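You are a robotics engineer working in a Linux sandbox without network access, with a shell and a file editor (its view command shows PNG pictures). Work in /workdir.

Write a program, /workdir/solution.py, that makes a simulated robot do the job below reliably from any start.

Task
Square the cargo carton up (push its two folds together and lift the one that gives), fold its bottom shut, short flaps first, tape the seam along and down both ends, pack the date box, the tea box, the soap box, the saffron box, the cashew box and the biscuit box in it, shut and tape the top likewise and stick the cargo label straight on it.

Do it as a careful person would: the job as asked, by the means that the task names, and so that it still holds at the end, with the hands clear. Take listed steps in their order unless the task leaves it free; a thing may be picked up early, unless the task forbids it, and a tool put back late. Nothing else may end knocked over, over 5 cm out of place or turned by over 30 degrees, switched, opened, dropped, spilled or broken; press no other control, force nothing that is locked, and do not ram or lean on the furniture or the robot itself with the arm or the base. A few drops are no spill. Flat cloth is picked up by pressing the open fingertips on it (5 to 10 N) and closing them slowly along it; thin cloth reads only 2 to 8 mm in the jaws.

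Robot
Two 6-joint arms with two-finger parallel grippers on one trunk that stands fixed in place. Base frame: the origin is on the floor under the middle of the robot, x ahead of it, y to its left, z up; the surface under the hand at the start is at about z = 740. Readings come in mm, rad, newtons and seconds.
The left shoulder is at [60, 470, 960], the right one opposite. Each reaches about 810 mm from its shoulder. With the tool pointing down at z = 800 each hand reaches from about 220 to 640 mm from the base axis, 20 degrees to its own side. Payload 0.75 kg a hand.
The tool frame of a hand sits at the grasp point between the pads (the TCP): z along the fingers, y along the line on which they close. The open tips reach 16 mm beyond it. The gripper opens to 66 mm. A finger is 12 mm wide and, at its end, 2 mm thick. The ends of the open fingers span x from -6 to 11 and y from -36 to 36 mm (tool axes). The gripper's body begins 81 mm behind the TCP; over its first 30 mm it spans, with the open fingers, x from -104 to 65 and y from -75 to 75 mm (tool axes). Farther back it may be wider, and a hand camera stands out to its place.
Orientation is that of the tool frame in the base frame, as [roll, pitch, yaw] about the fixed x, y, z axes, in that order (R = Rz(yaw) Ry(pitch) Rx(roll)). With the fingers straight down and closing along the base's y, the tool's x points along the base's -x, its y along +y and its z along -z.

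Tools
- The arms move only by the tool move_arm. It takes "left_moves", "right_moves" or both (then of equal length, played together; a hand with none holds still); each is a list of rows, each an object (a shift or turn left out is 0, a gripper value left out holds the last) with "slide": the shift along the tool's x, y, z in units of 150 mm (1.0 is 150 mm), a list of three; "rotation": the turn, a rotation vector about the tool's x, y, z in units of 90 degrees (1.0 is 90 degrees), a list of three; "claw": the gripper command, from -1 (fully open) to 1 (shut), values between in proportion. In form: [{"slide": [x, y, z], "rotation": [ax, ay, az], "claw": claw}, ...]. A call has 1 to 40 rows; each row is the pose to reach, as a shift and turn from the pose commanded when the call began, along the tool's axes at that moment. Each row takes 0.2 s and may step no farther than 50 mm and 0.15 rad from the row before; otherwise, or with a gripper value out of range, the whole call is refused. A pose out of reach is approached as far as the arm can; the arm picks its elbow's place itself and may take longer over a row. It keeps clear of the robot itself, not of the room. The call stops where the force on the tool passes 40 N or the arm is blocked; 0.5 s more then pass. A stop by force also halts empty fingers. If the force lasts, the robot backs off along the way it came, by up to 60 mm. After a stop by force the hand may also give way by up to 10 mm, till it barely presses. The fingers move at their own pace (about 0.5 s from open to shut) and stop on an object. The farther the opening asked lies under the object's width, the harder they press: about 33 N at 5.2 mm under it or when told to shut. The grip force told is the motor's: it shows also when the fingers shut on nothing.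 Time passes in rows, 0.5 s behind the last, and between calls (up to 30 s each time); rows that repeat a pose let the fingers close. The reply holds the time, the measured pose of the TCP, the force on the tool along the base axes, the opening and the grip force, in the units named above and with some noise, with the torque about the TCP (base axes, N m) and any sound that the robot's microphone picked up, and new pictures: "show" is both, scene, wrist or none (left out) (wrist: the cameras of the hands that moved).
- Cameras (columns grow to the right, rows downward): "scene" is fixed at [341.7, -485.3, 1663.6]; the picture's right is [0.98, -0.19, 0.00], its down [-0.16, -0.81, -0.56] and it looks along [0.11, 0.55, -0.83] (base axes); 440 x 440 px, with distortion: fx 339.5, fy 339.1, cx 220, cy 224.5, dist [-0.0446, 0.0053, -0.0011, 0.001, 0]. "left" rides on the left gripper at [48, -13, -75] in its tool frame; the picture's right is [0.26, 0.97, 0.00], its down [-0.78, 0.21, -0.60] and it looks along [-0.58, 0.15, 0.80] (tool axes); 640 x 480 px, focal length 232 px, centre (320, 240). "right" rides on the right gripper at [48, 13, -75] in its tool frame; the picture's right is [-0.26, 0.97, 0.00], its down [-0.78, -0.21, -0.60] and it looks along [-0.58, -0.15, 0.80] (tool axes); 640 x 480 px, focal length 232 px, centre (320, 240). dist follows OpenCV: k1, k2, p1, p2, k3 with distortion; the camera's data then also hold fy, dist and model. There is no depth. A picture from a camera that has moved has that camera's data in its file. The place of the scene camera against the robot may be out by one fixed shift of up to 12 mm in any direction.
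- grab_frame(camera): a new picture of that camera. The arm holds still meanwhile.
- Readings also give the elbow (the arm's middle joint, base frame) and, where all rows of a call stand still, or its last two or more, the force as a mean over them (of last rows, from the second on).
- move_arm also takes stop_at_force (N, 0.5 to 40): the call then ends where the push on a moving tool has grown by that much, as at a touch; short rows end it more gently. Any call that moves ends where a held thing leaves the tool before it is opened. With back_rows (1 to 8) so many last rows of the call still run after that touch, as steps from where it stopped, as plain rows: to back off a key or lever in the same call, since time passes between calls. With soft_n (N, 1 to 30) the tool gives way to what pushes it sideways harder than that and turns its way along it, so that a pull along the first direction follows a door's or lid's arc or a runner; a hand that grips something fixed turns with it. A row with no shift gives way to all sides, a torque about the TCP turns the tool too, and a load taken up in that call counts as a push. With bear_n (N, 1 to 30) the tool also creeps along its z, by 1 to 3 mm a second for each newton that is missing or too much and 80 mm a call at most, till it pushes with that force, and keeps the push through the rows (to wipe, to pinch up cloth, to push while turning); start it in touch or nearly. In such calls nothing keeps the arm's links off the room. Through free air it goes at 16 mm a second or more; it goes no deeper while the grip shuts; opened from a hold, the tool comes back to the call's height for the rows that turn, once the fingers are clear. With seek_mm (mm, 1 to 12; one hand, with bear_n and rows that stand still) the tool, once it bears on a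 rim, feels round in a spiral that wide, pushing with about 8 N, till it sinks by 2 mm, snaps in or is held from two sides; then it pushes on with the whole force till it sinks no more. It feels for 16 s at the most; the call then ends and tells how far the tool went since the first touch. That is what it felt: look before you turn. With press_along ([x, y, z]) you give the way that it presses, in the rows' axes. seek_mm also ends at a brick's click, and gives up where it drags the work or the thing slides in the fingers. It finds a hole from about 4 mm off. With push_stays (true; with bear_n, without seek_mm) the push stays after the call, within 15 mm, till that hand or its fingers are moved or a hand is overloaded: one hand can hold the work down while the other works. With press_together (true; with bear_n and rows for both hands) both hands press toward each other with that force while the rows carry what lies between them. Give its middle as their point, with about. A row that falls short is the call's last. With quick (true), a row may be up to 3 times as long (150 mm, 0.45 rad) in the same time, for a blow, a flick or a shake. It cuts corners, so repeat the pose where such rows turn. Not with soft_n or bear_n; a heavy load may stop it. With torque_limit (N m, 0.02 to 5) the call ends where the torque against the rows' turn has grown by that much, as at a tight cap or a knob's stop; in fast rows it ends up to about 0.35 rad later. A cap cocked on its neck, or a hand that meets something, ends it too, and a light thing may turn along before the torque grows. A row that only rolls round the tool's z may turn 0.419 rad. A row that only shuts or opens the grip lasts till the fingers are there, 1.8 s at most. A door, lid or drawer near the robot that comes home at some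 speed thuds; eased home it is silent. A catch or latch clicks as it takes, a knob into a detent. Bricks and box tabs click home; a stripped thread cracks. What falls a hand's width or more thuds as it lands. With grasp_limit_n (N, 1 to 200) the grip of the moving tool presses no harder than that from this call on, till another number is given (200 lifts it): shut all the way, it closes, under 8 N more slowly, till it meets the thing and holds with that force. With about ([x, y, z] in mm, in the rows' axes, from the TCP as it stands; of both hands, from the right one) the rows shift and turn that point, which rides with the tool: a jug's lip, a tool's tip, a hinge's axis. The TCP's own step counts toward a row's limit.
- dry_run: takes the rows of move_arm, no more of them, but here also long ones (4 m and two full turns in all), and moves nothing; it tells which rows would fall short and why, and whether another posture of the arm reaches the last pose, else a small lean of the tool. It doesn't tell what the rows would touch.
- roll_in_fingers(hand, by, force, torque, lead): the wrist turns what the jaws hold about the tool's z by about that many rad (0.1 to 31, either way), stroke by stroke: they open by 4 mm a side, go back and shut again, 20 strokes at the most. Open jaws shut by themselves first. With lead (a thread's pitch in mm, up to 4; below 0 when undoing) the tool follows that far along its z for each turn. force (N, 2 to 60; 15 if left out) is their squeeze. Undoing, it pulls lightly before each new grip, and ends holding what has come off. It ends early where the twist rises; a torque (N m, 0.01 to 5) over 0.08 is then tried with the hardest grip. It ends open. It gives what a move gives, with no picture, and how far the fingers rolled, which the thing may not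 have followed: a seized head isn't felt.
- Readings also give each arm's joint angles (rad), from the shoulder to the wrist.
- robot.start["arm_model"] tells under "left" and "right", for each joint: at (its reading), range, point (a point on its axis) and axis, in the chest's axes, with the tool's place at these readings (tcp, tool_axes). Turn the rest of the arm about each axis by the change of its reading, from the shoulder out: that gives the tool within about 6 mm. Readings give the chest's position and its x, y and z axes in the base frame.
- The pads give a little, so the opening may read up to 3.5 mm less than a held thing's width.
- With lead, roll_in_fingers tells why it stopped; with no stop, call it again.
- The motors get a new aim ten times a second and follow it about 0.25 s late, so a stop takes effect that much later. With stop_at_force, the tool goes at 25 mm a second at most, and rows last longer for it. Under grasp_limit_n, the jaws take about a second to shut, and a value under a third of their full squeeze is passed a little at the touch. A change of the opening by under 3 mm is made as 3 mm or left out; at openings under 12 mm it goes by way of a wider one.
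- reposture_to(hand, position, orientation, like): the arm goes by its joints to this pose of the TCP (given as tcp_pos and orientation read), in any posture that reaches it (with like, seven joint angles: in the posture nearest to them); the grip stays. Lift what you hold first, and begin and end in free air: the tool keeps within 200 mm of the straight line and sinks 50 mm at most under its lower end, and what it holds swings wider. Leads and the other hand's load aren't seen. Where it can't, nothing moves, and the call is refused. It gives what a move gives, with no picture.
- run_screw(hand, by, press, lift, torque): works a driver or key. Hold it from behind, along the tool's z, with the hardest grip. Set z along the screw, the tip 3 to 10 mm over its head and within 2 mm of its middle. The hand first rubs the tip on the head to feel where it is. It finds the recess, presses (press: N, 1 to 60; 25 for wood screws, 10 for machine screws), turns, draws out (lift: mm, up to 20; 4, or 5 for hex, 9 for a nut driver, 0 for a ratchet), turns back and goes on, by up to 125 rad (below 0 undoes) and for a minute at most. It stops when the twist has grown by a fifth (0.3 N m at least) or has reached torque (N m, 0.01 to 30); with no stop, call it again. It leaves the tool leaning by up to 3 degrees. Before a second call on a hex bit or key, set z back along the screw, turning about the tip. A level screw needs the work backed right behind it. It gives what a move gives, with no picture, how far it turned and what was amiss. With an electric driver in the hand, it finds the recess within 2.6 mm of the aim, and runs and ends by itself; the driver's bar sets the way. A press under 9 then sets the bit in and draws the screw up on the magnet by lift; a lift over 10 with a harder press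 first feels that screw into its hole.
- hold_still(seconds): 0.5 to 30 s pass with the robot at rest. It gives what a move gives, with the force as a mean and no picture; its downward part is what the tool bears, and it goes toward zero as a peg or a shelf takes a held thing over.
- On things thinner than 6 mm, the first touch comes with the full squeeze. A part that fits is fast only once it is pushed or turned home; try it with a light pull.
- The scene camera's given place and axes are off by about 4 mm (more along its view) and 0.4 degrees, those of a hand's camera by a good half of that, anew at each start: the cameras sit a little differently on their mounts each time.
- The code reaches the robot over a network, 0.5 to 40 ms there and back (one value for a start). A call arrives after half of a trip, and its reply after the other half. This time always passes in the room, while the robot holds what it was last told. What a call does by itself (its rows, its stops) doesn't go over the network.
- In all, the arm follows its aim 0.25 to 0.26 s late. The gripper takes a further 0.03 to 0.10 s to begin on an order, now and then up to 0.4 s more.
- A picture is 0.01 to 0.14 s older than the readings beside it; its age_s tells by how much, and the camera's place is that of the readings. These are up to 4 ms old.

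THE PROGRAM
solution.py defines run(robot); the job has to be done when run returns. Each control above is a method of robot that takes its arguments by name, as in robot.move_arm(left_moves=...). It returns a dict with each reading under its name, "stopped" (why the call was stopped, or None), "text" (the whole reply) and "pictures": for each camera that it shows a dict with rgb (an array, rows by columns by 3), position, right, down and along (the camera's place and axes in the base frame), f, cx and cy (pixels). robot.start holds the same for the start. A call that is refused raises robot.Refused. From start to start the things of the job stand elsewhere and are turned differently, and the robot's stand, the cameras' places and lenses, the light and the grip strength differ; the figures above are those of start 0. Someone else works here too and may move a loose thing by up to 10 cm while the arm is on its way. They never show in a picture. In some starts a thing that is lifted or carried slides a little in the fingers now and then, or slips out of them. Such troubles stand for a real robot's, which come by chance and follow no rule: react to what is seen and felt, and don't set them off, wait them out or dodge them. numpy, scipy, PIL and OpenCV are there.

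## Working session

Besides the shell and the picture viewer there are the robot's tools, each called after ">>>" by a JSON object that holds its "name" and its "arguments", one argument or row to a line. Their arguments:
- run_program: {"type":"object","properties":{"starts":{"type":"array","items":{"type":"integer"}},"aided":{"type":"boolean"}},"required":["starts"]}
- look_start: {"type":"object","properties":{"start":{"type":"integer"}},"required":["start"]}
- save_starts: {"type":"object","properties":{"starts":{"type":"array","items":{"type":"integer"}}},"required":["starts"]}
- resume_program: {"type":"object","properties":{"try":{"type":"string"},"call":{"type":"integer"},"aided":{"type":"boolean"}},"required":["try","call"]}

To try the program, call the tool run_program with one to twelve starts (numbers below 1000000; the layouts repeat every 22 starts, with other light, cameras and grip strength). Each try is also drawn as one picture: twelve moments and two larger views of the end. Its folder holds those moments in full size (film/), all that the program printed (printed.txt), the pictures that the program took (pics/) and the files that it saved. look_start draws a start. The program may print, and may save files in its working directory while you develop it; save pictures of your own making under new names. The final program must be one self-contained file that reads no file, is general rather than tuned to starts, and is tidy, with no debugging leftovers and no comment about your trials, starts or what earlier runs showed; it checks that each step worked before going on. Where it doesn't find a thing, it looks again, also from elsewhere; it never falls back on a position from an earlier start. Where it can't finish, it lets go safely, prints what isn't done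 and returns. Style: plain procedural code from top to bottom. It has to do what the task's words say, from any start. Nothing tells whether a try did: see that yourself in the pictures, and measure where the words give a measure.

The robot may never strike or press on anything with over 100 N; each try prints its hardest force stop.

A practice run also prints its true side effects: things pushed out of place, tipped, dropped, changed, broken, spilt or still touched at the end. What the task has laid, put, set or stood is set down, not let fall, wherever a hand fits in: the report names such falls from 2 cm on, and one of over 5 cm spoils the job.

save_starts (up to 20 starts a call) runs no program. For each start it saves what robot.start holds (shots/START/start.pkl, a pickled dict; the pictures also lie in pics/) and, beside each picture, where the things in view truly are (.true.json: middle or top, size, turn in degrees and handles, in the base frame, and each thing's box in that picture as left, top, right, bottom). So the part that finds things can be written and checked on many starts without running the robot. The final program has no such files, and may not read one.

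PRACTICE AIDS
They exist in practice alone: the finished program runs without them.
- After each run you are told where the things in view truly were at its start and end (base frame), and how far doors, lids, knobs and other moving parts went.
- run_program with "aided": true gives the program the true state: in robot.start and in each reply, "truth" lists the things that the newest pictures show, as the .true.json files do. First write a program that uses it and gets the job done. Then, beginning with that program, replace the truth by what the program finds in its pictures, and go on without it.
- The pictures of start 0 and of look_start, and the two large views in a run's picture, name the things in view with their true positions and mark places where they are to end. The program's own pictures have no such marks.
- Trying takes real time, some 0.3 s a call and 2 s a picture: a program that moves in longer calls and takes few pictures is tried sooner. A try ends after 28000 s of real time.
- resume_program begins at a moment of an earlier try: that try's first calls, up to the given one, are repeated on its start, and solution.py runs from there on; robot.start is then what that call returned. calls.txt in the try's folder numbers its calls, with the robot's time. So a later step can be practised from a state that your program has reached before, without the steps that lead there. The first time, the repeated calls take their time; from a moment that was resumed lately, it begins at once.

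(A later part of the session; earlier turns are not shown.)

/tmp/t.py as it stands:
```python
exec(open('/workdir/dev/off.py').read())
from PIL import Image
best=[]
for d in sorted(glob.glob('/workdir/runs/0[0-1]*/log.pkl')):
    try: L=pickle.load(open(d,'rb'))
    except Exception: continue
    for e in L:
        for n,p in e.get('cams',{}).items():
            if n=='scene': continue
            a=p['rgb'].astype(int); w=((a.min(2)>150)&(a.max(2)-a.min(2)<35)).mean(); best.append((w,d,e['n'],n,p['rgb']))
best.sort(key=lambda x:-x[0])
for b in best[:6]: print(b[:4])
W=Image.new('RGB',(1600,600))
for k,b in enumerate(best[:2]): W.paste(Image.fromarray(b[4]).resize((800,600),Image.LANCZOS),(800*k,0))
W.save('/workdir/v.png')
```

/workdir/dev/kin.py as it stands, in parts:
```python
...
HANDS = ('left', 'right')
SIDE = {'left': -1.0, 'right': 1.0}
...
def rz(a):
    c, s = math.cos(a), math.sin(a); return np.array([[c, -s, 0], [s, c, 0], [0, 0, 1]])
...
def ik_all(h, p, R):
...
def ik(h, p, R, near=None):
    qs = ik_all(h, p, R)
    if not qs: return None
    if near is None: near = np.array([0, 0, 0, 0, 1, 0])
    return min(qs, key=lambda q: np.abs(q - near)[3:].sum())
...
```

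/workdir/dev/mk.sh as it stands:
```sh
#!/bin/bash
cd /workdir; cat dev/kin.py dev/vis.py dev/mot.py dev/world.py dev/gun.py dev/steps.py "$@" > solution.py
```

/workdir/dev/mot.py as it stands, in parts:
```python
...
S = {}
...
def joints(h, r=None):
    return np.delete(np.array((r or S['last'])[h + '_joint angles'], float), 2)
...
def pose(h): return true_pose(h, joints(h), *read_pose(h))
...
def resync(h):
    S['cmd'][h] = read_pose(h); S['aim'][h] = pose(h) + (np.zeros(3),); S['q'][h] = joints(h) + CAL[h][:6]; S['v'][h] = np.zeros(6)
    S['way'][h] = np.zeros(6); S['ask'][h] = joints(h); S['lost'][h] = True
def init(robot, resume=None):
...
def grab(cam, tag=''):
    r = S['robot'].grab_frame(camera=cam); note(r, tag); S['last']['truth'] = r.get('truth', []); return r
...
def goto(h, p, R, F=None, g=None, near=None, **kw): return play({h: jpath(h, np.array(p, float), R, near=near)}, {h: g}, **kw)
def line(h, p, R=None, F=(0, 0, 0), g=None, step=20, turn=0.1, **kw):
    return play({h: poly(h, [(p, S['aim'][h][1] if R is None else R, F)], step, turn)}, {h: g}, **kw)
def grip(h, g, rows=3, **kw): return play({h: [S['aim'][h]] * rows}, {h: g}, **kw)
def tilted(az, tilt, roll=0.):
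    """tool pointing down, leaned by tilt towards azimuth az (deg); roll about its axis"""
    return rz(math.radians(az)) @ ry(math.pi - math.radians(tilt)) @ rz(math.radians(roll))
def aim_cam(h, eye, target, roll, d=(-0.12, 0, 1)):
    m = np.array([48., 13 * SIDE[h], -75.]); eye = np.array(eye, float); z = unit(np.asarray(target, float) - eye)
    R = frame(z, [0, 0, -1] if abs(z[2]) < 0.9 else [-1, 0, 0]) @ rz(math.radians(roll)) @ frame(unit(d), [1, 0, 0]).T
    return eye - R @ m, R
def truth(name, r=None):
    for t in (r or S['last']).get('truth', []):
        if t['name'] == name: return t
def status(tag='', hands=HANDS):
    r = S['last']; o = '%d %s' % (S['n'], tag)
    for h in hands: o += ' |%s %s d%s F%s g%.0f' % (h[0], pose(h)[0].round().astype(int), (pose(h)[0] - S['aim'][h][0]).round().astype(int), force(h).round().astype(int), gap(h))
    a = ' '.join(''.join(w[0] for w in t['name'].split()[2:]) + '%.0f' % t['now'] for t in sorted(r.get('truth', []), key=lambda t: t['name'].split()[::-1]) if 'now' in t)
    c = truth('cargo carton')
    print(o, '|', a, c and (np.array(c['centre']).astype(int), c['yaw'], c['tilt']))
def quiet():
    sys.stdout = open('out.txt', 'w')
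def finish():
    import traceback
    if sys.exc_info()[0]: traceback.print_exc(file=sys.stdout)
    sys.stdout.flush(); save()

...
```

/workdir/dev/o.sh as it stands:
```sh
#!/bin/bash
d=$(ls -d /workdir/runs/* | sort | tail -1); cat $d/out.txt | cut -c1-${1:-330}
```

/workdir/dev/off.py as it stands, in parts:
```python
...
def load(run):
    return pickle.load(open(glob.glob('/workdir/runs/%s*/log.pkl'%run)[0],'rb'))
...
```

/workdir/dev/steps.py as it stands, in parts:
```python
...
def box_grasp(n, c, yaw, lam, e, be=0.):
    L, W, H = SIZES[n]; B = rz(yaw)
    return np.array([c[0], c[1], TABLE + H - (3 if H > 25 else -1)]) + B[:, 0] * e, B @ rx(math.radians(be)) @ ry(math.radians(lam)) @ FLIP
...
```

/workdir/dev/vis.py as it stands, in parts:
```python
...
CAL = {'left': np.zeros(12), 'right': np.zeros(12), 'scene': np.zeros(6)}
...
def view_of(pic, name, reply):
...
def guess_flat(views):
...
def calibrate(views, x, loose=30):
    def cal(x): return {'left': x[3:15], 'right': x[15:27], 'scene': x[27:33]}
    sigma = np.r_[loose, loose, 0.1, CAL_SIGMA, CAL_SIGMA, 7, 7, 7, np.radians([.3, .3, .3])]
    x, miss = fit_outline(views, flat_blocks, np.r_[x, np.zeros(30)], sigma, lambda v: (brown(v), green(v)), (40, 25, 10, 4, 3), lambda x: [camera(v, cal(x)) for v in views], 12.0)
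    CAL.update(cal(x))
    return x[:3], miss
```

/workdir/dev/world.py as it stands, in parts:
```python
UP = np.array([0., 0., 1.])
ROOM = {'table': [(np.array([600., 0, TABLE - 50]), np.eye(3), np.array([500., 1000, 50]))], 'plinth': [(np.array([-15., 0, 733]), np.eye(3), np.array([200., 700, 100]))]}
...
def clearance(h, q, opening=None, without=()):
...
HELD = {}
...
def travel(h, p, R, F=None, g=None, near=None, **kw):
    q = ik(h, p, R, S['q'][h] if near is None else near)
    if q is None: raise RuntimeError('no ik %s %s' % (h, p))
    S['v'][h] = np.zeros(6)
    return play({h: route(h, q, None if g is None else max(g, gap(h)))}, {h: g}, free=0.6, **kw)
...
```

```bash
cd /workdir; dev/o.sh 400 | sed -E "s/\|r \[[^|]*\|[^(]*/ /; s/'size': \[[^]]*\], //; s/array//" | cut -c1-170
```

```text
carton [399.2 -38.  876. ] -214.0 2.2
136 near |l [331  97 849] d[ 0  1 -1] F[-1  2  2] g66  (([ 348, -108,  876]), -34.0, 90)
137 held |l [331  82 852] d[-6 -4  2] F[-8  9  0] g66  
141 over |l [330 134 930] d[6 3 0] F[-2  8 -4] g66  (([484,  11, 892]), -92.0, 87)
142 low |l [326 131 853] d[1 1 0] F[-4  9 -3] g66  (([483,  11, 803]), -92.0, 87)
143 down |l [327 130 833] d[2 1 0] F[-8 15  6] g66  (([486,  10, 792]), -93.0, 90)
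144 free |l [297 180 869] d[ 1 -2  0] F[ 1 -2 -2] g66  (([485,  10, 792]), -93.0, 90)
carton [398.3  11.1 792. ] -273.0 -2.3
date grasp 2.9210318636239823 0 [ 28.2  18.  129.9  -0.   32.1 -55.8]
149 at date |l [332 323 773] d[ 0 -1  0] F[ 2 -1  1] g66  (([485,  10, 792]), -93.0, 90)
150 grip |l [332 323 772] d[ 0 -1 -1] F[2 0 4] g54  (([485,  10, 792]), -93.0, 90)
10.0
152 up |l [331 325 860] d[-2  1 -3] F[ 0  0 -4] g54  (([485,  10, 792]), -93.0, 90)
154 over |l [397  57 959] d[ 1  0 -1] F[ 1 -2 -1] g54  (([485,  10, 792]), -93.0, 90)
155 in |l [377  59 810] d[0 1 0] F[ 1 -1 -1] g54  (([485,  10, 792]), -93.0, 90)
156 down |l [370  60 787] d[0 1 0] F[ 0  1 -1] g54  (([485,  10, 792]), -93.0, 90)
{'name': 'date box', 'centre': [370.0, 70.0, 775.0], 'yaw': 87.0, 'tilt': 18, 'foot_top_z': [750.0, 801.0]}
158 out |l [401  58 966] d[1 1 1] F[ 0  0 -3] g66  (([485,  10, 792]), -93.0, 90)
{'name': 'date box', 'centre': [366.0, 70.0, 765.0], 'yaw': 88.0, 'tilt': 0, 'foot_top_z': [747.0, 783.0]}
carton [398.3  11.1 792. ] -273.0 -2.3
tea grasp 3.567697176801021 0 [ 2.1 53.6 58.6 -0.  67.8 68.1]
162 at tea |l [614 450 776] d[ 0  1 -1] F[ 1 -1  1] g66  (([485,  10, 792]), -93.0, 90)
163 grip |l [612 451 774] d[-2  1 -3] F[-5  0  1] g51  (([485,  10, 792]), -93.0, 90)
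10.0
165 up |l [613 451 864] d[-1  2 -3] F[ 0  0 -4] g51  (([485,  10, 792]), -93.0, 90)
167 over |l [405  57 958] d[-1  0 -2] F[ 5 -6  0] g51  (([485,  10, 792]), -93.0, 90)
168 in |l [426  57 815] d[1 1 2] F[1 0 0] g51  (([485,  10, 792]), -93.0, 90)
169 down |l [432  57 791] d[1 1 1] F[-1  2  0] g51  (([485,  10, 792]), -93.0, 90)
{'name': 'tea box', 'centre': [442.0, 60.0, 776.0], 'yaw': -92.0, 'tilt': 18, 'foot_top_z': [749.0, 804.0]}
171 out |l [402  59 968] d[2 2 3] F[-5  5 -2] g66  (([485,  10, 792]), -93.0, 90)
{'name': 'tea box', 'centre': [447.0, 61.0, 767.0], 'yaw': -92.0, 'tilt': 0, 'foot_top_z': [747.0, 787.0]}
carton [398.3  11.1 792. ] -273.0 -2.3
soap grasp 1.0587586522828802 0 [ 22.   12.2 158.   67.5 -21.8 -20.2]
175 at soap |l [300 447 766] d[-1  0 -1] F[0 0 1] g66  (([485,  10, 792]), -93.0, 90)
176 grip |l [298 447 766] d[-2  0 -1] F[0 1 0] g52  (([485,  10, 792]), -93.0, 90)
9.2
178 up |l [299 447 855] d[-2  0 -2] F[ 1  0 -3] g52  (([485,  10, 792]), -93.0, 90)
180 over |l [392 -28 959] d[ 0  0 -1] F[ 2 -2  1] g52  (([485,  10, 792]), -93.0, 90)
181 in |l [374 -28 803] d[-1  0  0] F[ 1 -1  1] g52  (([485,  10, 792]), -93.0, 90)
182 down |l [366 -27 780] d[-2  0 -1] F[-2  3  1] g52  (([485,  10, 792]), -93.0, 90)
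{'name': 'soap box', 'centre': [366.0, -40.0, 770.0], 'yaw': 88.0, 'tilt': 18, 'foot_top_z': [747.0, 792.0]}
184 out |l [396 -30 966] d[ 0 -1  1] F[ 0  0 -3] g66  (([485,  10, 792]), -93.0, 90)
{'name': 'soap box', 'centre': [363.0, -40.0, 762.0], 'yaw': 87.0, 'tilt': 0, 'foot_top_z': [747.0, 777.0]}
carton [398.3  11.1 792. ] -273.0 -2.3
saffron grasp 5.363516422607747 0 [   4.5   36.3  102.5   42.3   39.2 -102.4]
188 at saffron |l [507 351 763] d[0 1 0] F[0 0 1] g66  (([485,  10, 792]), -93.0, 90)
189 grip |l [507 351 763] d[0 1 0] F[-2  0  3] g44  (([485,  10, 792]), -93.0, 90)
9.7
191 up |l [506 351 851] d[-1  2 -2] F[ 0  0 -2] g44  (([485,  10, 792]), -93.0, 90)
193 over |l [403 -28 959] d[ 2  1 -1] F[ 5 -6  0] g44  (([485,  10, 792]), -93.0, 90)
194 in |l [420 -31 799] d[ 1 -1  1] F[ 1 -1  0] g44  (([485,  10, 792]), -93.0, 90)
195 down |l [423 -33 778] d[-1 -2  2] F[-6  5  4] g44  (([486,  10, 792]), -93.0, 90)
{'name': 'saffron box', 'centre': [432.0, -40.0, 767.0], 'yaw': -93.0, 'tilt': 17, 'foot_top_z': [749.0, 784.0]}
197 out |l [397 -30 965] d[ 1 -1  0] F[-5  5 -1] g59  (([487,  10, 792]), -93.0, 90)
{'name': 'saffron box', 'centre': [436.0, -41.0, 758.0], 'yaw': -93.0, 'tilt': 0, 'foot_top_z': [747.0, 769.0]}
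carton [400.3  11.1 792. ] -273.0 -2.3
cashew grasp 4.6533640639369755 0 [  6.9  54.4  61.9  30.4  59.6 -88.9]
201 at cashew |l [618 313 777] d[ 0 -2  2] F[0 0 2] g66  (([487,  10, 792]), -93.0, 90)
202 grip |l [617 312 773] d[-1 -3 -2] F[0 1 3] g49  (([487,  10, 792]), -93.0, 90)
9.7
204 up |l [616 313 862] d[-2 -1 -3] F[ 0  0 -3] g49  (([487,  10, 792]), -93.0, 90)
206 over |l [395 -28 960] d[1 0 0] F[ 0 -1  1] g49  (([487,  10, 792]), -93.0, 90)
207 in |l [368 -26 839] d[-2  1 -2] F[-3  3  0] g49  (([487,  10, 792]), -93.0, 90)
208 down |l [362 -28 819] d[-2 -1  0] F[0 0 1] g49  (([487,  10, 792]), -93.0, 90)
{'name': 'cashew box', 'centre': [360.0, -31.0, 805.0], 'yaw': 87.0, 'tilt': 20, 'foot_top_z': [778.0, 832.0]}
210 out |l [399 -29 966] d[0 0 1] F[ 0  0 -3] g64  (([487,  10, 792]), -93.0, 90)
{'name': 'cashew box', 'centre': [356.0, -32.0, 796.0], 'yaw': 87.0, 'tilt': 0, 'foot_top_z': [777.0, 815.0]}
carton [400.3  11.1 792. ] -273.0 -2.3
biscuit grasp 8.730973869181188 0 [  3.5  44.   84.1  -7.6  78.1 166.7]
215 at biscuit |l [460 471 772] d[-1 -1  0] F[-1  1  1] g64  (([487,  10, 792]), -93.0, 90)
216 grip |l [461 471 771] d[-1  0 -1] F[ 0 -1  4] g46  (([487,  10, 792]), -93.0, 90)
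9.8
218 up |l [460 473 861] d[-2  1 -1] F[-1  0 -3] g46  (([487,  10, 792]), -93.0, 90)
221 over |l [406 -29 959] d[ 2  0 -1] F[ 5 -5  0] g46  (([487,  10, 792]), -93.0, 90)
222 in |l [426 -31 830] d[0 0 0] F[ 1 -2  0] g46  (([487,  10, 792]), -93.0, 90)
223 down |l [431 -34 809] d[-2 -3  1] F[-3  1  3] g46  (([487,  10, 792]), -93.0, 90)
{'name': 'biscuit box', 'centre': [440.0, -49.0, 794.0], 'yaw': 86.0, 'tilt': 20, 'foot_top_z': [769.0, 819.0]}
225 out |l [399 -29 967] d[0 0 2] F[-4  5 -2] g62  (([487,  10, 792]), -93.0, 90)
{'name': 'biscuit box', 'centre': [445.0, -49.0, 787.0], 'yaw': 86.0, 'tilt': 0, 'foot_top_z': [769.0, 804.0]}
carton [400.3  11.1 792. ] -273.0 -2.3
JUMP right  2 [  51.5   12.5  132.    95.4    3.8 -100.7] [ 51.4   9.3 133.1  64.6   4.3 -69.9]
230 near |l [479 136 829] d[ 0  0 -1] F[ 5 -2 -2] g66  (([487,  10, 792]), -93.0, 90)
231 held |l [477 135 828] d[ 5  8 -1] F[ 7 10 -4] g66  (([494,   8, 793]), -95.0, 90)
232 moved |l [334  81 830] d[6 4 0] F[-2  7 -3] g66  (([451,  35, 792]), -32.0, 90)
233 free |l [298 128 875] d[ 1 -1  0] F[ 1 -2 -2] g66  (([450,  35, 792]), -31.0, 90)
carton [408.1 -41.  792. ] -211.0 -2.2
```

View /workdir/runs/071_start18/film.png

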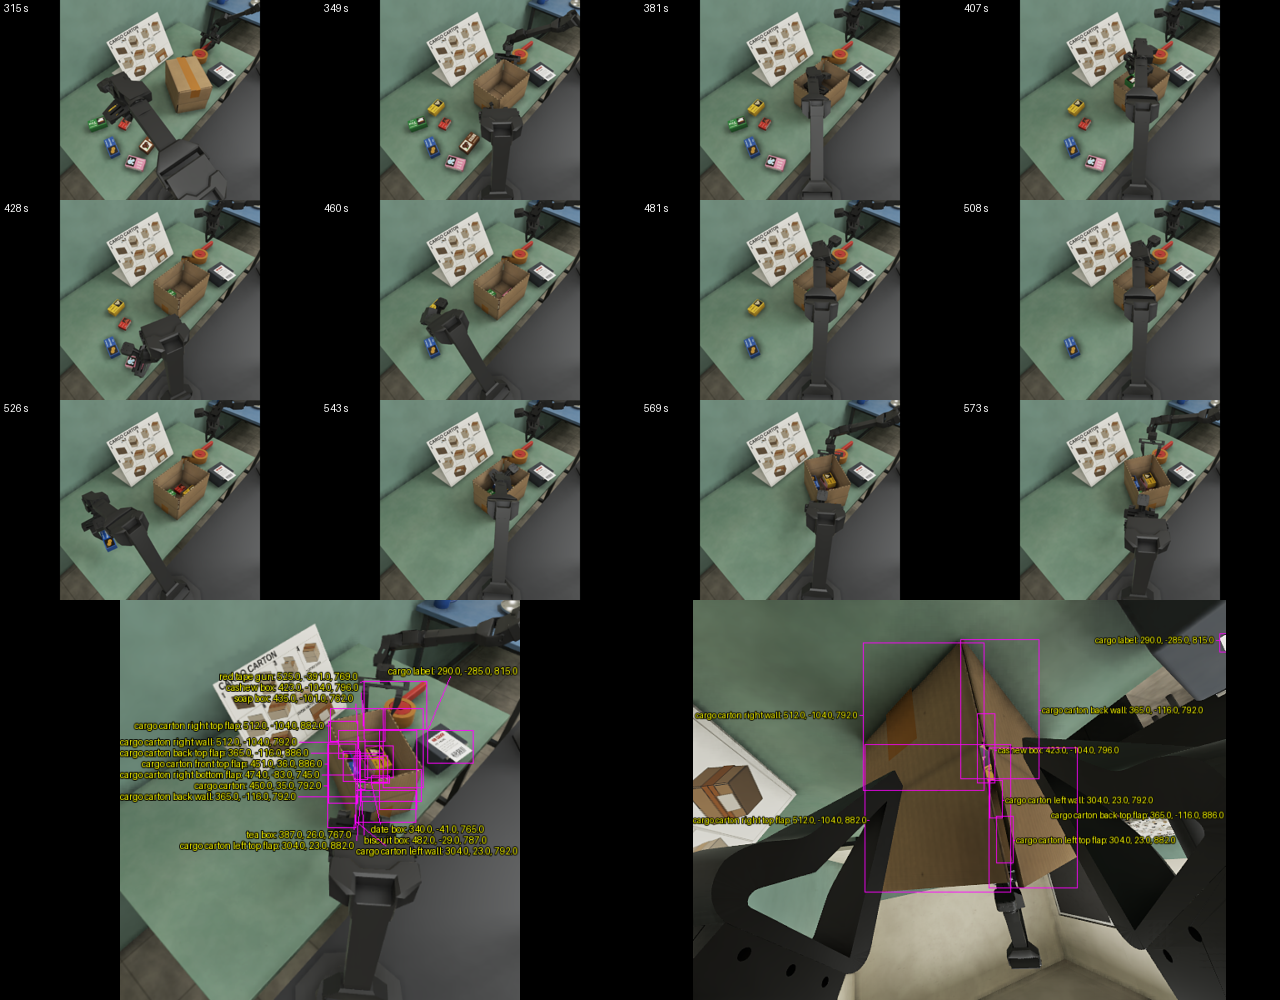

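```bash
cd /workdir/dev; cat e37.py e38.py e39.py e28.py e29.py e31.py; tail -3 ../runs/071_start18/calls.txt; cat ../runs/067*/out.txt ../runs/068*/out.txt ../runs/069*/out.txt | cut -c1-110
```

```text
def run(robot):
    init(robot,('059',89)); quiet()
    try:
        BOX.update(c=np.array([398.3,-39,876.]),R=rz(math.radians(146)),sk=0.,up=[90,53,90,53]); see()
        Rg = tilted(0, 54.4, 180); GUN.update(R=Rg.T, p=np.array([-25., 0, -31]) + Rg.T @ np.array([230.4, -35, 0])); LOAD['right'] = (Rg.T @ np.array([75., 10, 0]), 4.); gun_balls()
        ROOM['feeder']=[(np.array([320,-290,778.]),rz(math.radians(-11)),np.array([90,60,38.]))]
        travel('left', *hold_both(75), g=66); trim('left', n=1); status()
        travel('right', *gp(-165, 25, 78)); gst('far')
        play({'left': poly('left', [hold_both(42), hold_both(34, 14), hold_both(0, 20), hold_both(0, 24)], 6)}, show='both', tag='g'); status('held')
        for p in ((-165,-10,78),(-165,25,78),(-155,25,78),(-165,-10,78),(-160,-55,80),(-150,-55,80)): gm(p,cam=False)
        gm((-135.5, -55, 80), (-135.5, -55, 80, 8), cam=False); x=roller()[0]
        gm((x, -55, 80, 8), (x, -5, 78, 8), cam=False)
    finally: finish()
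def run(robot):
    init(robot,('066',102)); quiet()
    try:
        BOX.update(c=np.array([398.8,-37.7,876.]),R=rz(math.radians(146)),sk=0.,up=[90]*4); gun_balls(); ROOM['carton'] = carton_blocks(BOX['c'], BOX['R'], 0, np.radians([90]*4))
        ROOM['feeder']=[(np.array([320,-290,778.]),rz(math.radians(-11)),np.array([90,60,38.]))]
        x=-129
        gm((x, 2, 78, 8), (x, 12, 78, 4), (x+3, 22, 78, 0), (x+26, 22, 78), step=4, cam=False)
        gm((x+27, 14, 78), (x+27, 14, 78, 0, -9), cam=False); z=roller()[2]; assert z>7
        gm((15, z, 80, 0, -9), cam=False)
        p, R, F = S['aim']['left']; play({'left': poly('left', [hold_both(3), hold_both(20), (local(150, -60, 70), R)], 10)})
        see(); travel('left', *at(local(-10, -130, 60), lean(15, -32), [2, 0, 16]), g=0); status()
        gm((108, z, 76, 0, -9), cam=False); gm((112, z-2, 38, 0, -8), cam=False); z=roller()[2]
        play({'left': poly('left', [side_press(30), side_press(0), side_press(0, 20)], 10)}, show='both', tag='g'); status('side')
        gm((123.5, z, 38, 0, -8), (130, z-2, 38, 0, -4), (138, z-6, 38, 0, -1), step=3, cam=False)
        gm((140, -4, 38, 0, 0), (135.5, -8, 38, -9, 0), step=3, cam=False); x=roller()[0]
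        gm((x, -30, 38, -9, 0), step=4, cam=False); gm((x, -52, 38, -9, 0), step=4, cam=False)
        for phi in (44, 50): gm((x + max(0, phi - 47) / 2, -52, phi, -6, 0), cam=False)
        gm((165, -55, 60), (175, -20, 75), cam=False)
        play({'left': poly('left', [side_press(2), side_press(30), (local(20, -130, 70), lean(15, -32))], 10)})
        travel('right', *gp(-100, 80, 75, 0, 0, 250)); gst('away')
        peek('left', local(235, -60, 70), local(100, 0, -10)); travel('left', [350,400,1050], tilted(0,0)); grab('scene','g')
        put_gun([533,-483,769.],math.radians(88)); peek('right', local(-240, 60, 90), local(-120, 0, -10))
    finally: finish()
def run(robot):
    init(robot,('068',111)); quiet()
    try:
        BOX.update(c=np.array([398.2,-39,876.]),R=rz(math.radians(146)),sk=0.,up=[90]*4); gun_balls(); ROOM['carton'] = carton_blocks(BOX['c'], BOX['R'], 0, np.radians([90]*4))
        ROOM['feeder']=[(np.array([320,-290,778.]),rz(math.radians(-11)),np.array([90,60,38.]))]
        gm((118, 11, 38, 4, -7), step=3, cam=False)
        gm((122, 14, 38, 4, 0), (144, 12, 39, 3, 0), step=4, cam=False)
        gm((145, -8, 39, 2, 0), step=4, cam=False); assert roller()[2]<-3
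        gm((135.5, -8, 38, 0, 0), (135.5, -8, 38, -9, 0), step=3, cam=False); x=roller()[0]; assert x>125
        gm((x, -30, 38, -9, -3), step=4, cam=False); gm((x, -52, 38, -9, -3), step=4, cam=False)
        for phi in (44, 50): gm((x + max(0, phi - 47) / 2, -52, phi, -6, 0), cam=False)
        gm((165, -55, 60), (175, -20, 75), cam=False)
        play({'left': poly('left', [side_press(2), side_press(30), (local(20, -130, 70), lean(15, -32))], 10)})
        travel('right', *gp(-100, 80, 75, 0, 0, 250)); gst('away')
        peek('left', local(235, -60, 70), local(100, 0, -10)); travel('left', [350,400,1050], tilted(0,0)); grab('scene','g')
        put_gun([533,-483,769.],math.radians(88))
    finally: finish()
def run(robot):
    init(robot,('047',42)); quiet()
    try:
        BOX.update(c=np.array([388,-39.6,876.]),R=rz(math.radians(147)),sk=math.radians(9.2),up=[0,0,0,0]); ROOM['carton']=carton_blocks(BOX['c'],BOX['R'],BOX['sk'])
        close_flaps()
    finally: finish()
def run(robot):
    init(robot,('052',52)); quiet()
    try:
        BOX.update(c=np.array([391.7,-34.9,876.]),R=rz(math.radians(144)),sk=0.,up=[95,0,95,0]); ROOM['carton']=carton_blocks(BOX['c'],BOX['R'],0,np.radians(BOX['up']))
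        close_long()
    finally: finish()
def run(robot):
    init(robot,('058',80)); quiet()
    try:
        BOX.update(c=np.array([398.3,-39,876.]),R=rz(math.radians(146)),sk=0.,up=[90,53,90,53]); see()
        ROOM['feeder']=[(np.array([320,-290,778.]),rz(math.radians(-11)),np.array([90,60,38.]))]
        pick_gun([533,-483,769.],math.radians(88)); tape()
    finally: finish()
232 568.6 s move_arm
233 572.8 s move_arm
234 572.9 s grab_frame
103 (-116, 22, 78) roller [-121.    1.   20.] phi 78 lean -0 F [-3. -8. -1.] gap 21.7 handle [-0. -1.  1.] ([3
104 g !! None ['heard: rip']
104 (-115, 14, 78, 0, -9) roller [-130.   12.   -0.] phi 77 lean -2 F [-3. -0. -2.] gap 21.7 handle [ 0. -1.  
105 (15, np.float64(-0.02215107454412646), 80, 0, -9) roller [-90.  21. -13.] phi 73 lean -4 F [-17.  -6.  -1.
carton [317.   22.9 885. ] 149.0 -2.1
108  |l [ 395  139 1010] d[ 0  2 -1] F[-4  2 -1] g0 |r [ 397  -46 1107] d[ 11 -14 -15] F[ 5  0 -3] g23 | bbf90
109 g !! stopped in row 35 (right hand): the arm was blocked; the commanded pose is now the measured one ['hea
109 (108, np.float64(-0.02215107454412646), 76, 0, -9) roller [-50. -18.  21.] phi 66 lean -1 F [-9. -3. -1.] 
Traceback (most recent call last):
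  File "solution.py", line 634, in run
    gm((108, z, 76, 0, -9), cam=False); gm((112, z-2, 38, 0, -8), cam=False); z=roller()[2]
                                        ~~^^^^^^^^^^^^^^^^^^^^^^^^^^^^^^^^^^
  File "solution.py", line 491, in gm
    play({'right':poly('right',[gp(*p) for p in pts],step)},show='scene',tag=tag); gst(str(pts[-1]))
    ~~~~^^^^^^^^^^^^^^^^^^^^^^^^^^^^^^^^^^^^^^^^^^^^^^^^^^^^^^^^^^^^^^^^^^^^^^^^^
  File "solution.py", line 251, in play
    if q is None: raise RuntimeError('UNREACHABLE %s %s %d %s' % (h, tag, i, aim[0]))
                  ^^^^^^^^^^^^^^^^^^^^^^^^^^^^^^^^^^^^^^^^^^^^^^^^^^^^^^^^^^^^^^^^^^^
RuntimeError: UNREACHABLE right g 31 [ 165.1  116.7 1097.3]
103 (-103, 22, 78) roller [-106.    1.   20.] phi 78 lean 0 F [-2. -8. -1.] gap 21.7 handle [-0. -1.  0.] ([34
104 g !! None ['heard: rip']
104 (-102, 14, 78, 0, -9) roller [-107.    1.   15.] phi 78 lean 0 F [-1. -3. 10.] gap 21.7 handle [-0. -0.  1
105 g !! None ['heard: rip, rip, rip']
105 (15, np.float64(15.163823298812531), 80, 0, -9) roller [ 3.  5. 15.] phi 79 lean -0 F [-1. -4.  7.] gap 21
carton [398.2 -40.  876. ] -214.0 2.2
108  |l [ 481   70 1002] d[-1  0  0] F[-6  3 -2] g0 |r [ 389  -39 1138] d[ 3 -7  0] F[2 0 4] g22 | bbf90 fbf90
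109 g !! None ['heard: rip, rip, rip']
109 (108, np.float64(15.163823298812531), 76, 0, -9) roller [96.  3. 15.] phi 75 lean -0 F [-4.  3.  3.] gap 2
110 (112, np.float64(13.163823298812531), 38, 0, -8) roller [102.   4.   8.] phi 37 lean -1 F [-2.  3. -1.] ga
111 side |l [427  23 941] d[ 1  1 -1] F[ 5 -4 20] g0 |r [ 201   88 1078] d[ 3 -4 -9] F[ 1 -4 -1] g22 | bbf90 f
112 g !! None ['heard: rip']
112 (138, np.float64(1.5748740140010113), 38, 0, -1) roller [128.   1.   7.] phi 37 lean -0 F [-4.  4. -2.] ga
113 g !! None ['heard: rip']
113 (135.5, -8, 38, -9, 0) roller [93. -0.  8.] phi 37 lean -2 F [ 5. -6.  1.] gap 21.7 handle [ 2.  3. -0.] N
114 g !! None ['heard: rip, rip']
114 (np.float64(93.06903762899772), -30, 38, -9, 0) roller [49. -2. -0.] phi 35 lean -1 F [ 4. -5.  6.] gap 22
115 (np.float64(93.06903762899772), -52, 38, -9, 0) roller [42. -9. -7.] phi 33 lean -0 F [ 4. -2. 15.] gap 23
116 g !! None ['heard: rip']
116 (np.float64(93.06903762899772), -52, 44, -6, 0) roller [ 44. -10.  -5.] phi 40 lean 0 F [ 1. -3. 12.] gap 
117 (np.float64(94.56903762899772), -52, 50, -6, 0) roller [ 45. -11.  -3.] phi 46 lean 1 F [ 2. -3. 13.] gap 
118 g !! None ['heard: rip']
118 (175, -20, 75) roller [160.  -9.   4.] phi 74 lean 3 F [-2.  1.  4.] gap 26.2 handle [ 8. -3. -0.] None bb
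120  !! None ['heard: snap']
120 away roller [-103.  250.   81.] phi 75 lean 0 F [-0. -3. -2.] gap 21.7 handle [-5. -5.  1.] None bbf90 lbf
126  roller [-274.   89. -159.] phi 158 lean 48 F [ 0. -1. -3.] gap 21.7 handle [-4. -8.  4.] ([341.0, -103.0,
127  roller [-274.   89. -202.] phi 157 lean 48 F [ 4.  2. -0.] gap 21.7 handle [-5. -6. -6.] ([341.0, -103.0,
129  roller [-286.  110.  -87.] phi 158 lean 47 F [ 1. -0. -2.] gap 43.8 handle [   9.  -26. -123.] ([341.0, -
112 g !! None ['heard: rip']
112 (118, 11, 38, 4, -7) roller [122.   5.   8.] phi 37 lean 1 F [-5.  6. -1.] gap 21.7 handle [ 2.  4. -1.] N
113 (144, 12, 39, 3, 0) roller [151.   4.   9.] phi 39 lean 1 F [-6.  6. -6.] gap 21.7 handle [0. 5. 1.] None 
114 (145, -8, 39, 2, 0) roller [152.   3. -12.] phi 39 lean 1 F [ 7. -7. -2.] gap 21.7 handle [0. 5. 1.] None 
115 g !! None ['heard: rip']
115 (135.5, -8, 38, -9, 0) roller [125.   5.  -9.] phi 38 lean -1 F [12. -6. -3.] gap 23.1 handle [-4.  3.  4.
116 g !! None ['heard: rip']
116 (np.float64(125.04398019524464), -30, 38, -9, -3) roller [125.   6. -40.] phi 39 lean -1 F [12. -6. -3.] g
117 (np.float64(125.04398019524464), -52, 38, -9, -3) roller [125.   6. -61.] phi 40 lean -1 F [12. -4. -1.] g
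118 (np.float64(125.04398019524464), -52, 44, -6, 0) roller [125.   3. -51.] phi 44 lean 0 F [10. -5. -2.] gap
119 (np.float64(126.54398019524464), -52, 50, -6, 0) roller [129.   2. -49.] phi 51 lean 0 F [11. -7. -1.] gap
120 (175, -20, 75) roller [172.   2. -26.] phi 74 lean -0 F [ 0. -1. -7.] gap 22.0 handle [-3.  3. -0.] None b
122  !! None ['heard: snap']
122 away roller [-103.  250.   80.] phi 75 lean -0 F [-0. -2. -2.] gap 21.7 handle [-6. -2. -1.] None bbf90 lb
128  roller [-274.   89. -161.] phi 157 lean 48 F [ 1.  0. -3.] gap 21.7 handle [-2. -9.  3.] ([348.0, -108.0,
129  roller [-275.   89. -201.] phi 157 lean 48 F [2. 3. 2.] gap 21.7 handle [-3. -8. -8.] ([348.0, -108.0, 87
131  roller [-286.  110.  -84.] phi 158 lean 47 F [-0. -0. -1.] gap 43.8 handle [  10.  -29. -125.] ([348.0, -
```

```bash
cd /workdir/dev; cat e2.py; cat off.py; cat t2.py; cat up.py; python3 -c "
import pickle,numpy as np
np.set_printoptions(precision=2,suppress=True,linewidth=200)
for k,c in pickle.load(open('cal.pkl','rb')).items():
    print(k)
    for h in ('left','right'): print(h,np.degrees(c[h][:6]),c[h][6:9],np.degrees(c[h][9:]))
    print(c['scene'][:3],np.degrees(c['scene'][3:]))
for s in range(20):
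    r=pickle.load(open('../shots/%d/start.pkl'%s,'rb')); print(s,r['left_tcp_pos'],r['right_tcp_pos'],r['pictures']['scene']['position'],r['chest position'],np.round(r['chest axes'][0],4))
"
```

```text
def aim(h, eye, target, roll):
    """tool pose whose camera at eye has target in the free part of its picture"""
    m = np.array([48., 13 * SIDE[h], -75.]); d = unit([-0.12, 0, 1]); z = unit(np.asarray(target, float) - eye)
    R = frame(z, [0, 0, -1] if abs(z[2]) < 0.9 else [-1, 0, 0]) @ rz(math.radians(roll)) @ frame(d, [1, 0, 0]).T
    return eye - R @ m, R
def run(robot):
    init(robot)
    rng=np.random.default_rng(1)
    try:
        V=[view_of(p,n,robot.start) for n,p in robot.start['pictures'].items()]
        x=guess_flat(V); c=np.r_[x[:2]-rz(x[2])[:2,1]*85,750]
        note(robot.start,'start')
        park={'left':([300,480,1000],tilted(0,0)),'right':([300,-480,1000],tilted(0,0))}
        for h in HANDS: goto(h,*park[h],claw=-1)
        grab('scene','cal')
        for h in HANDS:
            n=0
            while n<14:
                eye=np.array([rng.uniform(200,600),-SIDE[h]*rng.uniform(-50,400),rng.uniform(950,1200)])
                p,R=aim(h,eye,c+np.r_[rng.uniform(-60,60,2),0],rng.uniform(-150,150))
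                q=ik(h,p,R)
                if q is None or q[4]<0.35 or q[2]<0.45 or p[2]<900: continue
                goto(h,p,R,show='wrist',tag='cal'); n+=1
            goto(h,*park[h])
    finally: save()
import glob,pickle,json,sys,warnings
exec(open('/workdir/dev/kin.py').read());exec(open('/workdir/dev/vis.py').read())
np.set_printoptions(precision=1,suppress=True,linewidth=200)
def load(run):
    return pickle.load(open(glob.glob('/workdir/runs/%s*/log.pkl'%run)[0],'rb'))
def views(L,tag=None,ns=None):
    out=[]
    for e in L:
        if (tag is None or e['tag']==tag) and (ns is None or e['n'] in ns):
            for n,p in e['cams'].items(): v=view_of(p,n,e);v['n']=e['n'];v['e']=e;out.append(v)
    return out
def tr(L,name):
    for e in L:
        for t in e.get('truth',[]):
            if t['name']==name: return t
__name__='x'
exec(open('/workdir/dev/t.py').read())
for tilt,roll in ((48,180),(36,0),(0,180)):
  for cz,t,cx,cy in ((876,115,390,0),(876,130,390,0),(876,150,390,0),(792,130,390,0),(792,150,390,0),(792,170,390,0)):
    c=np.array([cx,cy,cz],float); B=rz(math.radians(t)); BOX.update(c=c,R=B,sk=0)
    Rg=tilted(0,tilt,roll); GUN.update(R=Rg.T,p=Rg.T@(np.array([230.4,-35,0])-[35,0,-2])); o=''
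    for x,z,phi in ((-150,-45,80),(-135,32,80),(0,12,70),(137,32,42),(137,-45,42),(150,-45,70)):
        p,R,F=gp(x,z,phi); mm,q=margin('right',p,R); w=np.linalg.norm(p-R[:,2]*HAND-SHOULDER['right'])
        o+=' | %d %s'%(w,'' if q is None else np.degrees(q[3:]).round().astype(int))
    print(tilt,roll,cz,t,o)
import sys
exec(open('/workdir/dev/off.py').read())
from PIL import Image, ImageDraw
# usage: up.py run cols cams[:tags] x,y,z|truthname width_mm [ns] : upright crops round a point
run=sorted(glob.glob('/workdir/runs/*'),key=lambda s:int(s.split('/')[-1].split('_')[0]))[-1] if sys.argv[1]=='-' else glob.glob('/workdir/runs/%s*'%sys.argv[1])[0]
L=pickle.load(open(run+'/log.pkl','rb'));cols=int(sys.argv[2]);cams,_,tag=sys.argv[3].partition(':');w=float(sys.argv[5]);ns=eval('['+sys.argv[6]+']') if len(sys.argv)>6 else None
ims=[];N=int(min(480,1500/cols))
for e in L:
    if (ns and e['n'] not in ns) or (tag and not any(e['tag'].startswith(t) for t in tag.split(','))): continue
    for c,p in e['cams'].items():
        if cams!='all' and c not in cams.split(','): continue
        CAL.update(e['cal']); v=view_of(p,c,e); T=np.array(eval(sys.argv[4]),float); eye=camera(v)[0]
        z=unit(T-eye); x=unit(np.cross(z,[0,0,1]) if abs(z[2])<0.95 else np.cross(z,[1,0,0])); y=np.cross(z,x)
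        a,b=np.meshgrid(np.linspace(-w/2,w/2,N),np.linspace(-w*0.4,w*0.4,int(N*0.8)))
        im=Image.fromarray(sample(v['rgb'],project(v,T+a[...,None]*x+b[...,None]*y)).astype(np.uint8))
        ImageDraw.Draw(im).text((3,3),'%d %s %s'%(e['n'],c[0],e['tag']),fill=(255,255,0));ims.append(im)
w,h=ims[0].size
W=Image.new('RGB',(w*cols,h*((len(ims)+cols-1)//cols)))
for k,i in enumerate(ims):W.paste(i,(k%cols*w,k//cols*h))
W.save('/workdir/v.png');print(run,len(ims),W.size)
(393.4, 436.0, 1068.8)
left [ 1.74  1.11 -0.98 -3.49 -0.66  1.49] [ 0.4   1.7  -1.11] [0.15 0.02 0.01]
right [-0.84 -0.05  0.02  2.42 -0.23  0.19] [ 0.04  1.04 -4.48] [-0.28  0.06  0.05]
[2.73 2.29 1.29] [-0.16  0.07 -0.17]
(355.4, 359.6, 1004.7)
left [ 1.84  0.83 -0.61 -6.14  1.27 -1.22] [-1.74 -2.    2.02] [ 0.14 -0.    0.03]
right [-1.77 -0.07 -0.26  2.72  2.73 -0.2 ] [-0.43  0.16  1.25] [-0.14  0.2   0.15]
[-2.31  3.88  0.68] [-0.22 -0.1   0.47]
0 [393.4, 436.0, 1068.8] [285.4, 22.7, 948.5] [ 341.7 -485.3 1663.6] [0.1, -0.1, 960.0] [ 1. -0.  0.]
1 [320.8, 417.8, 1024.9] [283.7, 35.1, 947.9] [ 365.2 -496.4 1622.1] [-0.0, -0.1, 960.1] [1. 0. 0.]
2 [294.1, 412.4, 1074.5] [285.6, 19.4, 949.4] [ -10.8  537.5 1647. ] [0.0, 0.1, 959.8] [1. 0. 0.]
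3 [326.4, 363.8, 1004.6] [287.0, 2.7, 948.5] [ 203.2 -537.3 1527.9] [0.0, -0.1, 959.8] [ 1. -0.  0.]
4 [354.3, 385.1, 1051.6] [284.4, 30.8, 948.1] [-205.   686.3 1943.5] [0.1, -0.1, 960.0] [ 1. -0.  0.]
5 [325.6, 397.4, 1070.6] [284.3, 33.2, 979.7] [ 137.3 -570.1 1606.3] [0.2, 0.1, 960.0] [1. 0. 0.]
6 [278.4, 352.2, 1070.1] [283.5, 36.9, 947.8] [  32.4  873.6 1439.3] [0.1, -0.1, 960.1] [1. 0. 0.]
7 [317.4, 401.7, 1055.3] [283.3, 37.4, 948.1] [ -54.7  984.5 1819.7] [-0.1, 0.1, 959.7] [1. 0. 0.]
8 [350.2, 459.6, 987.0] [288.0, -11.4, 1075.3] [  59.3  599.  1646.2] [-0.2, 0.0, 959.9] [ 1. -0.  0.]
9 [353.9, 343.0, 1040.0] [284.4, 31.0, 948.3] [ 251.6 -576.8 1497.4] [-0.1, -0.0, 960.0] [ 1. -0.  0.]
10 [331.5, 429.0, 1058.1] [287.0, 2.2, 1039.2] [  -90.2 -1269.6  1747.2] [-0.0, -0.1, 960.0] [ 1. -0.  0.]
11 [328.2, 387.9, 998.8] [286.4, 6.6, 948.3] [  96.1 1159.1 1723.2] [-0.1, -0.0, 959.9] [1. 0. 0.]
12 [339.9, 467.3, 995.1] [284.5, 29.7, 947.9] [ 194.8 -612.2 1515.1] [-0.0, 0.2, 960.1] [ 1. -0.  0.]
13 [284.1, 407.6, 1076.7] [285.8, 12.2, 948.1] [ 136.2 1208.6 1550.7] [0.1, 0.1, 959.8] [ 1. -0.  0.]
14 [394.5, 396.0, 1008.8] [284.5, 31.0, 949.4] [  42.6 1540.3 1788.1] [-0.1, -0.1, 960.1] [ 1. -0.  0.]
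15 [355.0, 460.7, 1061.3] [285.9, 10.1, 948.1] [  -2.   874.5 1945.2] [-0.0, -0.0, 959.9] [ 1. -0.  0.]
16 [311.9, 349.5, 1006.4] [350.4, -19.0, 973.5] [  11.5 -458.8 1636.3] [-0.0, -0.2, 960.1] [ 1. -0.  0.]
17 [329.4, 413.5, 1059.9] [285.5, 22.4, 974.4] [ 153.8 -394.9 1616.9] [-0.1, -0.0, 960.2] [ 1. -0.  0.]
18 [355.4, 359.6, 1004.7] [287.0, 5.9, 994.5] [  29.6  580.6 1644.5] [-0.2, 0.1, 959.9] [1. 0. 0.]
19 [364.4, 380.2, 1064.0] [286.7, -2.5, 949.3] [   98.5 -1322.1  1821.4] [0.1, -0.2, 960.0] [1. 0. 0.]
```

```bash
cd /workdir/dev; cat > e42.py <<'E'
def run(robot):
    init(robot); quiet(); rng=np.random.default_rng(1)
    try:
        for h in HANDS: CAL[h]=np.zeros(12); resync(h)
        CAL['scene']=np.zeros(6)
        V=[view_of(p,n,robot.start) for n,p in robot.start['pictures'].items()]
        x=guess_flat(V); c=np.r_[x[:2]-rz(x[2])[:2,1]*85,750]
        park={'left':([300,480,1000],tilted(0,0)),'right':([300,-480,1000],tilted(0,0))}
        for h in HANDS: goto(h,*park[h],g=66,free=1)
        r=grab('scene','cal'); V.append(view_of(r['pictures']['scene'],'scene',r)); T={t['name']:t for t in r['truth']}
        for h in HANDS:
            n=0
            while n<10:
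                eye=np.array([rng.uniform(200,600),-SIDE[h]*rng.uniform(-50,400),rng.uniform(950,1200)])
                p,R=aim_cam(h,eye,c+np.r_[rng.uniform(-60,60,2),0],rng.uniform(-150,150))
                q=ik(h,p,R)
                if q is None or q[4]<0.35 or q[2]<0.45 or p[2]<900 or np.abs(q[3:]).max()>2.7: continue
                r=goto(h,p,R,show='wrist',tag='cal',free=0.6); n+=1; V.append(view_of(r['pictures'][h],h,r))
            goto(h,*park[h],free=0.6)
        x,miss=calibrate(V,x); print(x,T['cargo carton'])
        for h in HANDS:
            S['aim'][h]=pose(h)+(np.zeros(3),); S['q'][h]=joints(h)+CAL[h][:6]; print(h,np.degrees(CAL[h][:6]),CAL[h][6:9])
        n=min(('biscuit','cashew','saffron','soap'),key=lambda n: abs(np.linalg.norm(np.array(T[n+' box']['centre'][:2])-[60,470])-400) if n+' box' in T else 999); t=T[n+' box']
        a=(t['yaw']+90)%180-90+180; p,R=box_grasp(n,t['centre'],math.radians(a),0,0); h='left'
        goto(h,p+80*UP,R,free=0.6); line(h,p+30*UP,free=0.6); line(h,p,step=8); grip(h,0,3,grasp_limit_n=14); line(h,p+150*UP,show='wrist',tag='ref'); status(n)
        ROOM['low']=[(np.array([500,0,760.]),np.eye(3),np.array([400,900,30.]))]; ROOM['leaf']=[(np.array([850,0,870.]),np.eye(3),np.array([200,900,135.]))]
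        HELD[h]=np.array([[x,0,15,35] for x in (-30,30)]); k=0
        while k<60:
            p=np.array([rng.uniform(250,620),rng.uniform(-120,520),rng.uniform(850,1050)]); R=tilted(rng.uniform(-180,180),rng.uniform(0,85) if k%3==0 else rng.uniform(0,50),rng.uniform(-180,180))
            qs=[q for q in ik_all(h,p,R) if abs(q[4])>0.3 and 0.5<q[2]<2.6 and np.abs(q[3:]).max()<2.7 and (q[4]>0)==(k<45) and clearance(h,q)>30]
            if not qs: continue
            travel(h,p,R,near=qs[0],show='wrist',tag='ref'); k+=1; status(); print(truth(n+' box'))
    finally: finish()
E
./mk.sh dev/e42.py
```

```text
(no output)
```

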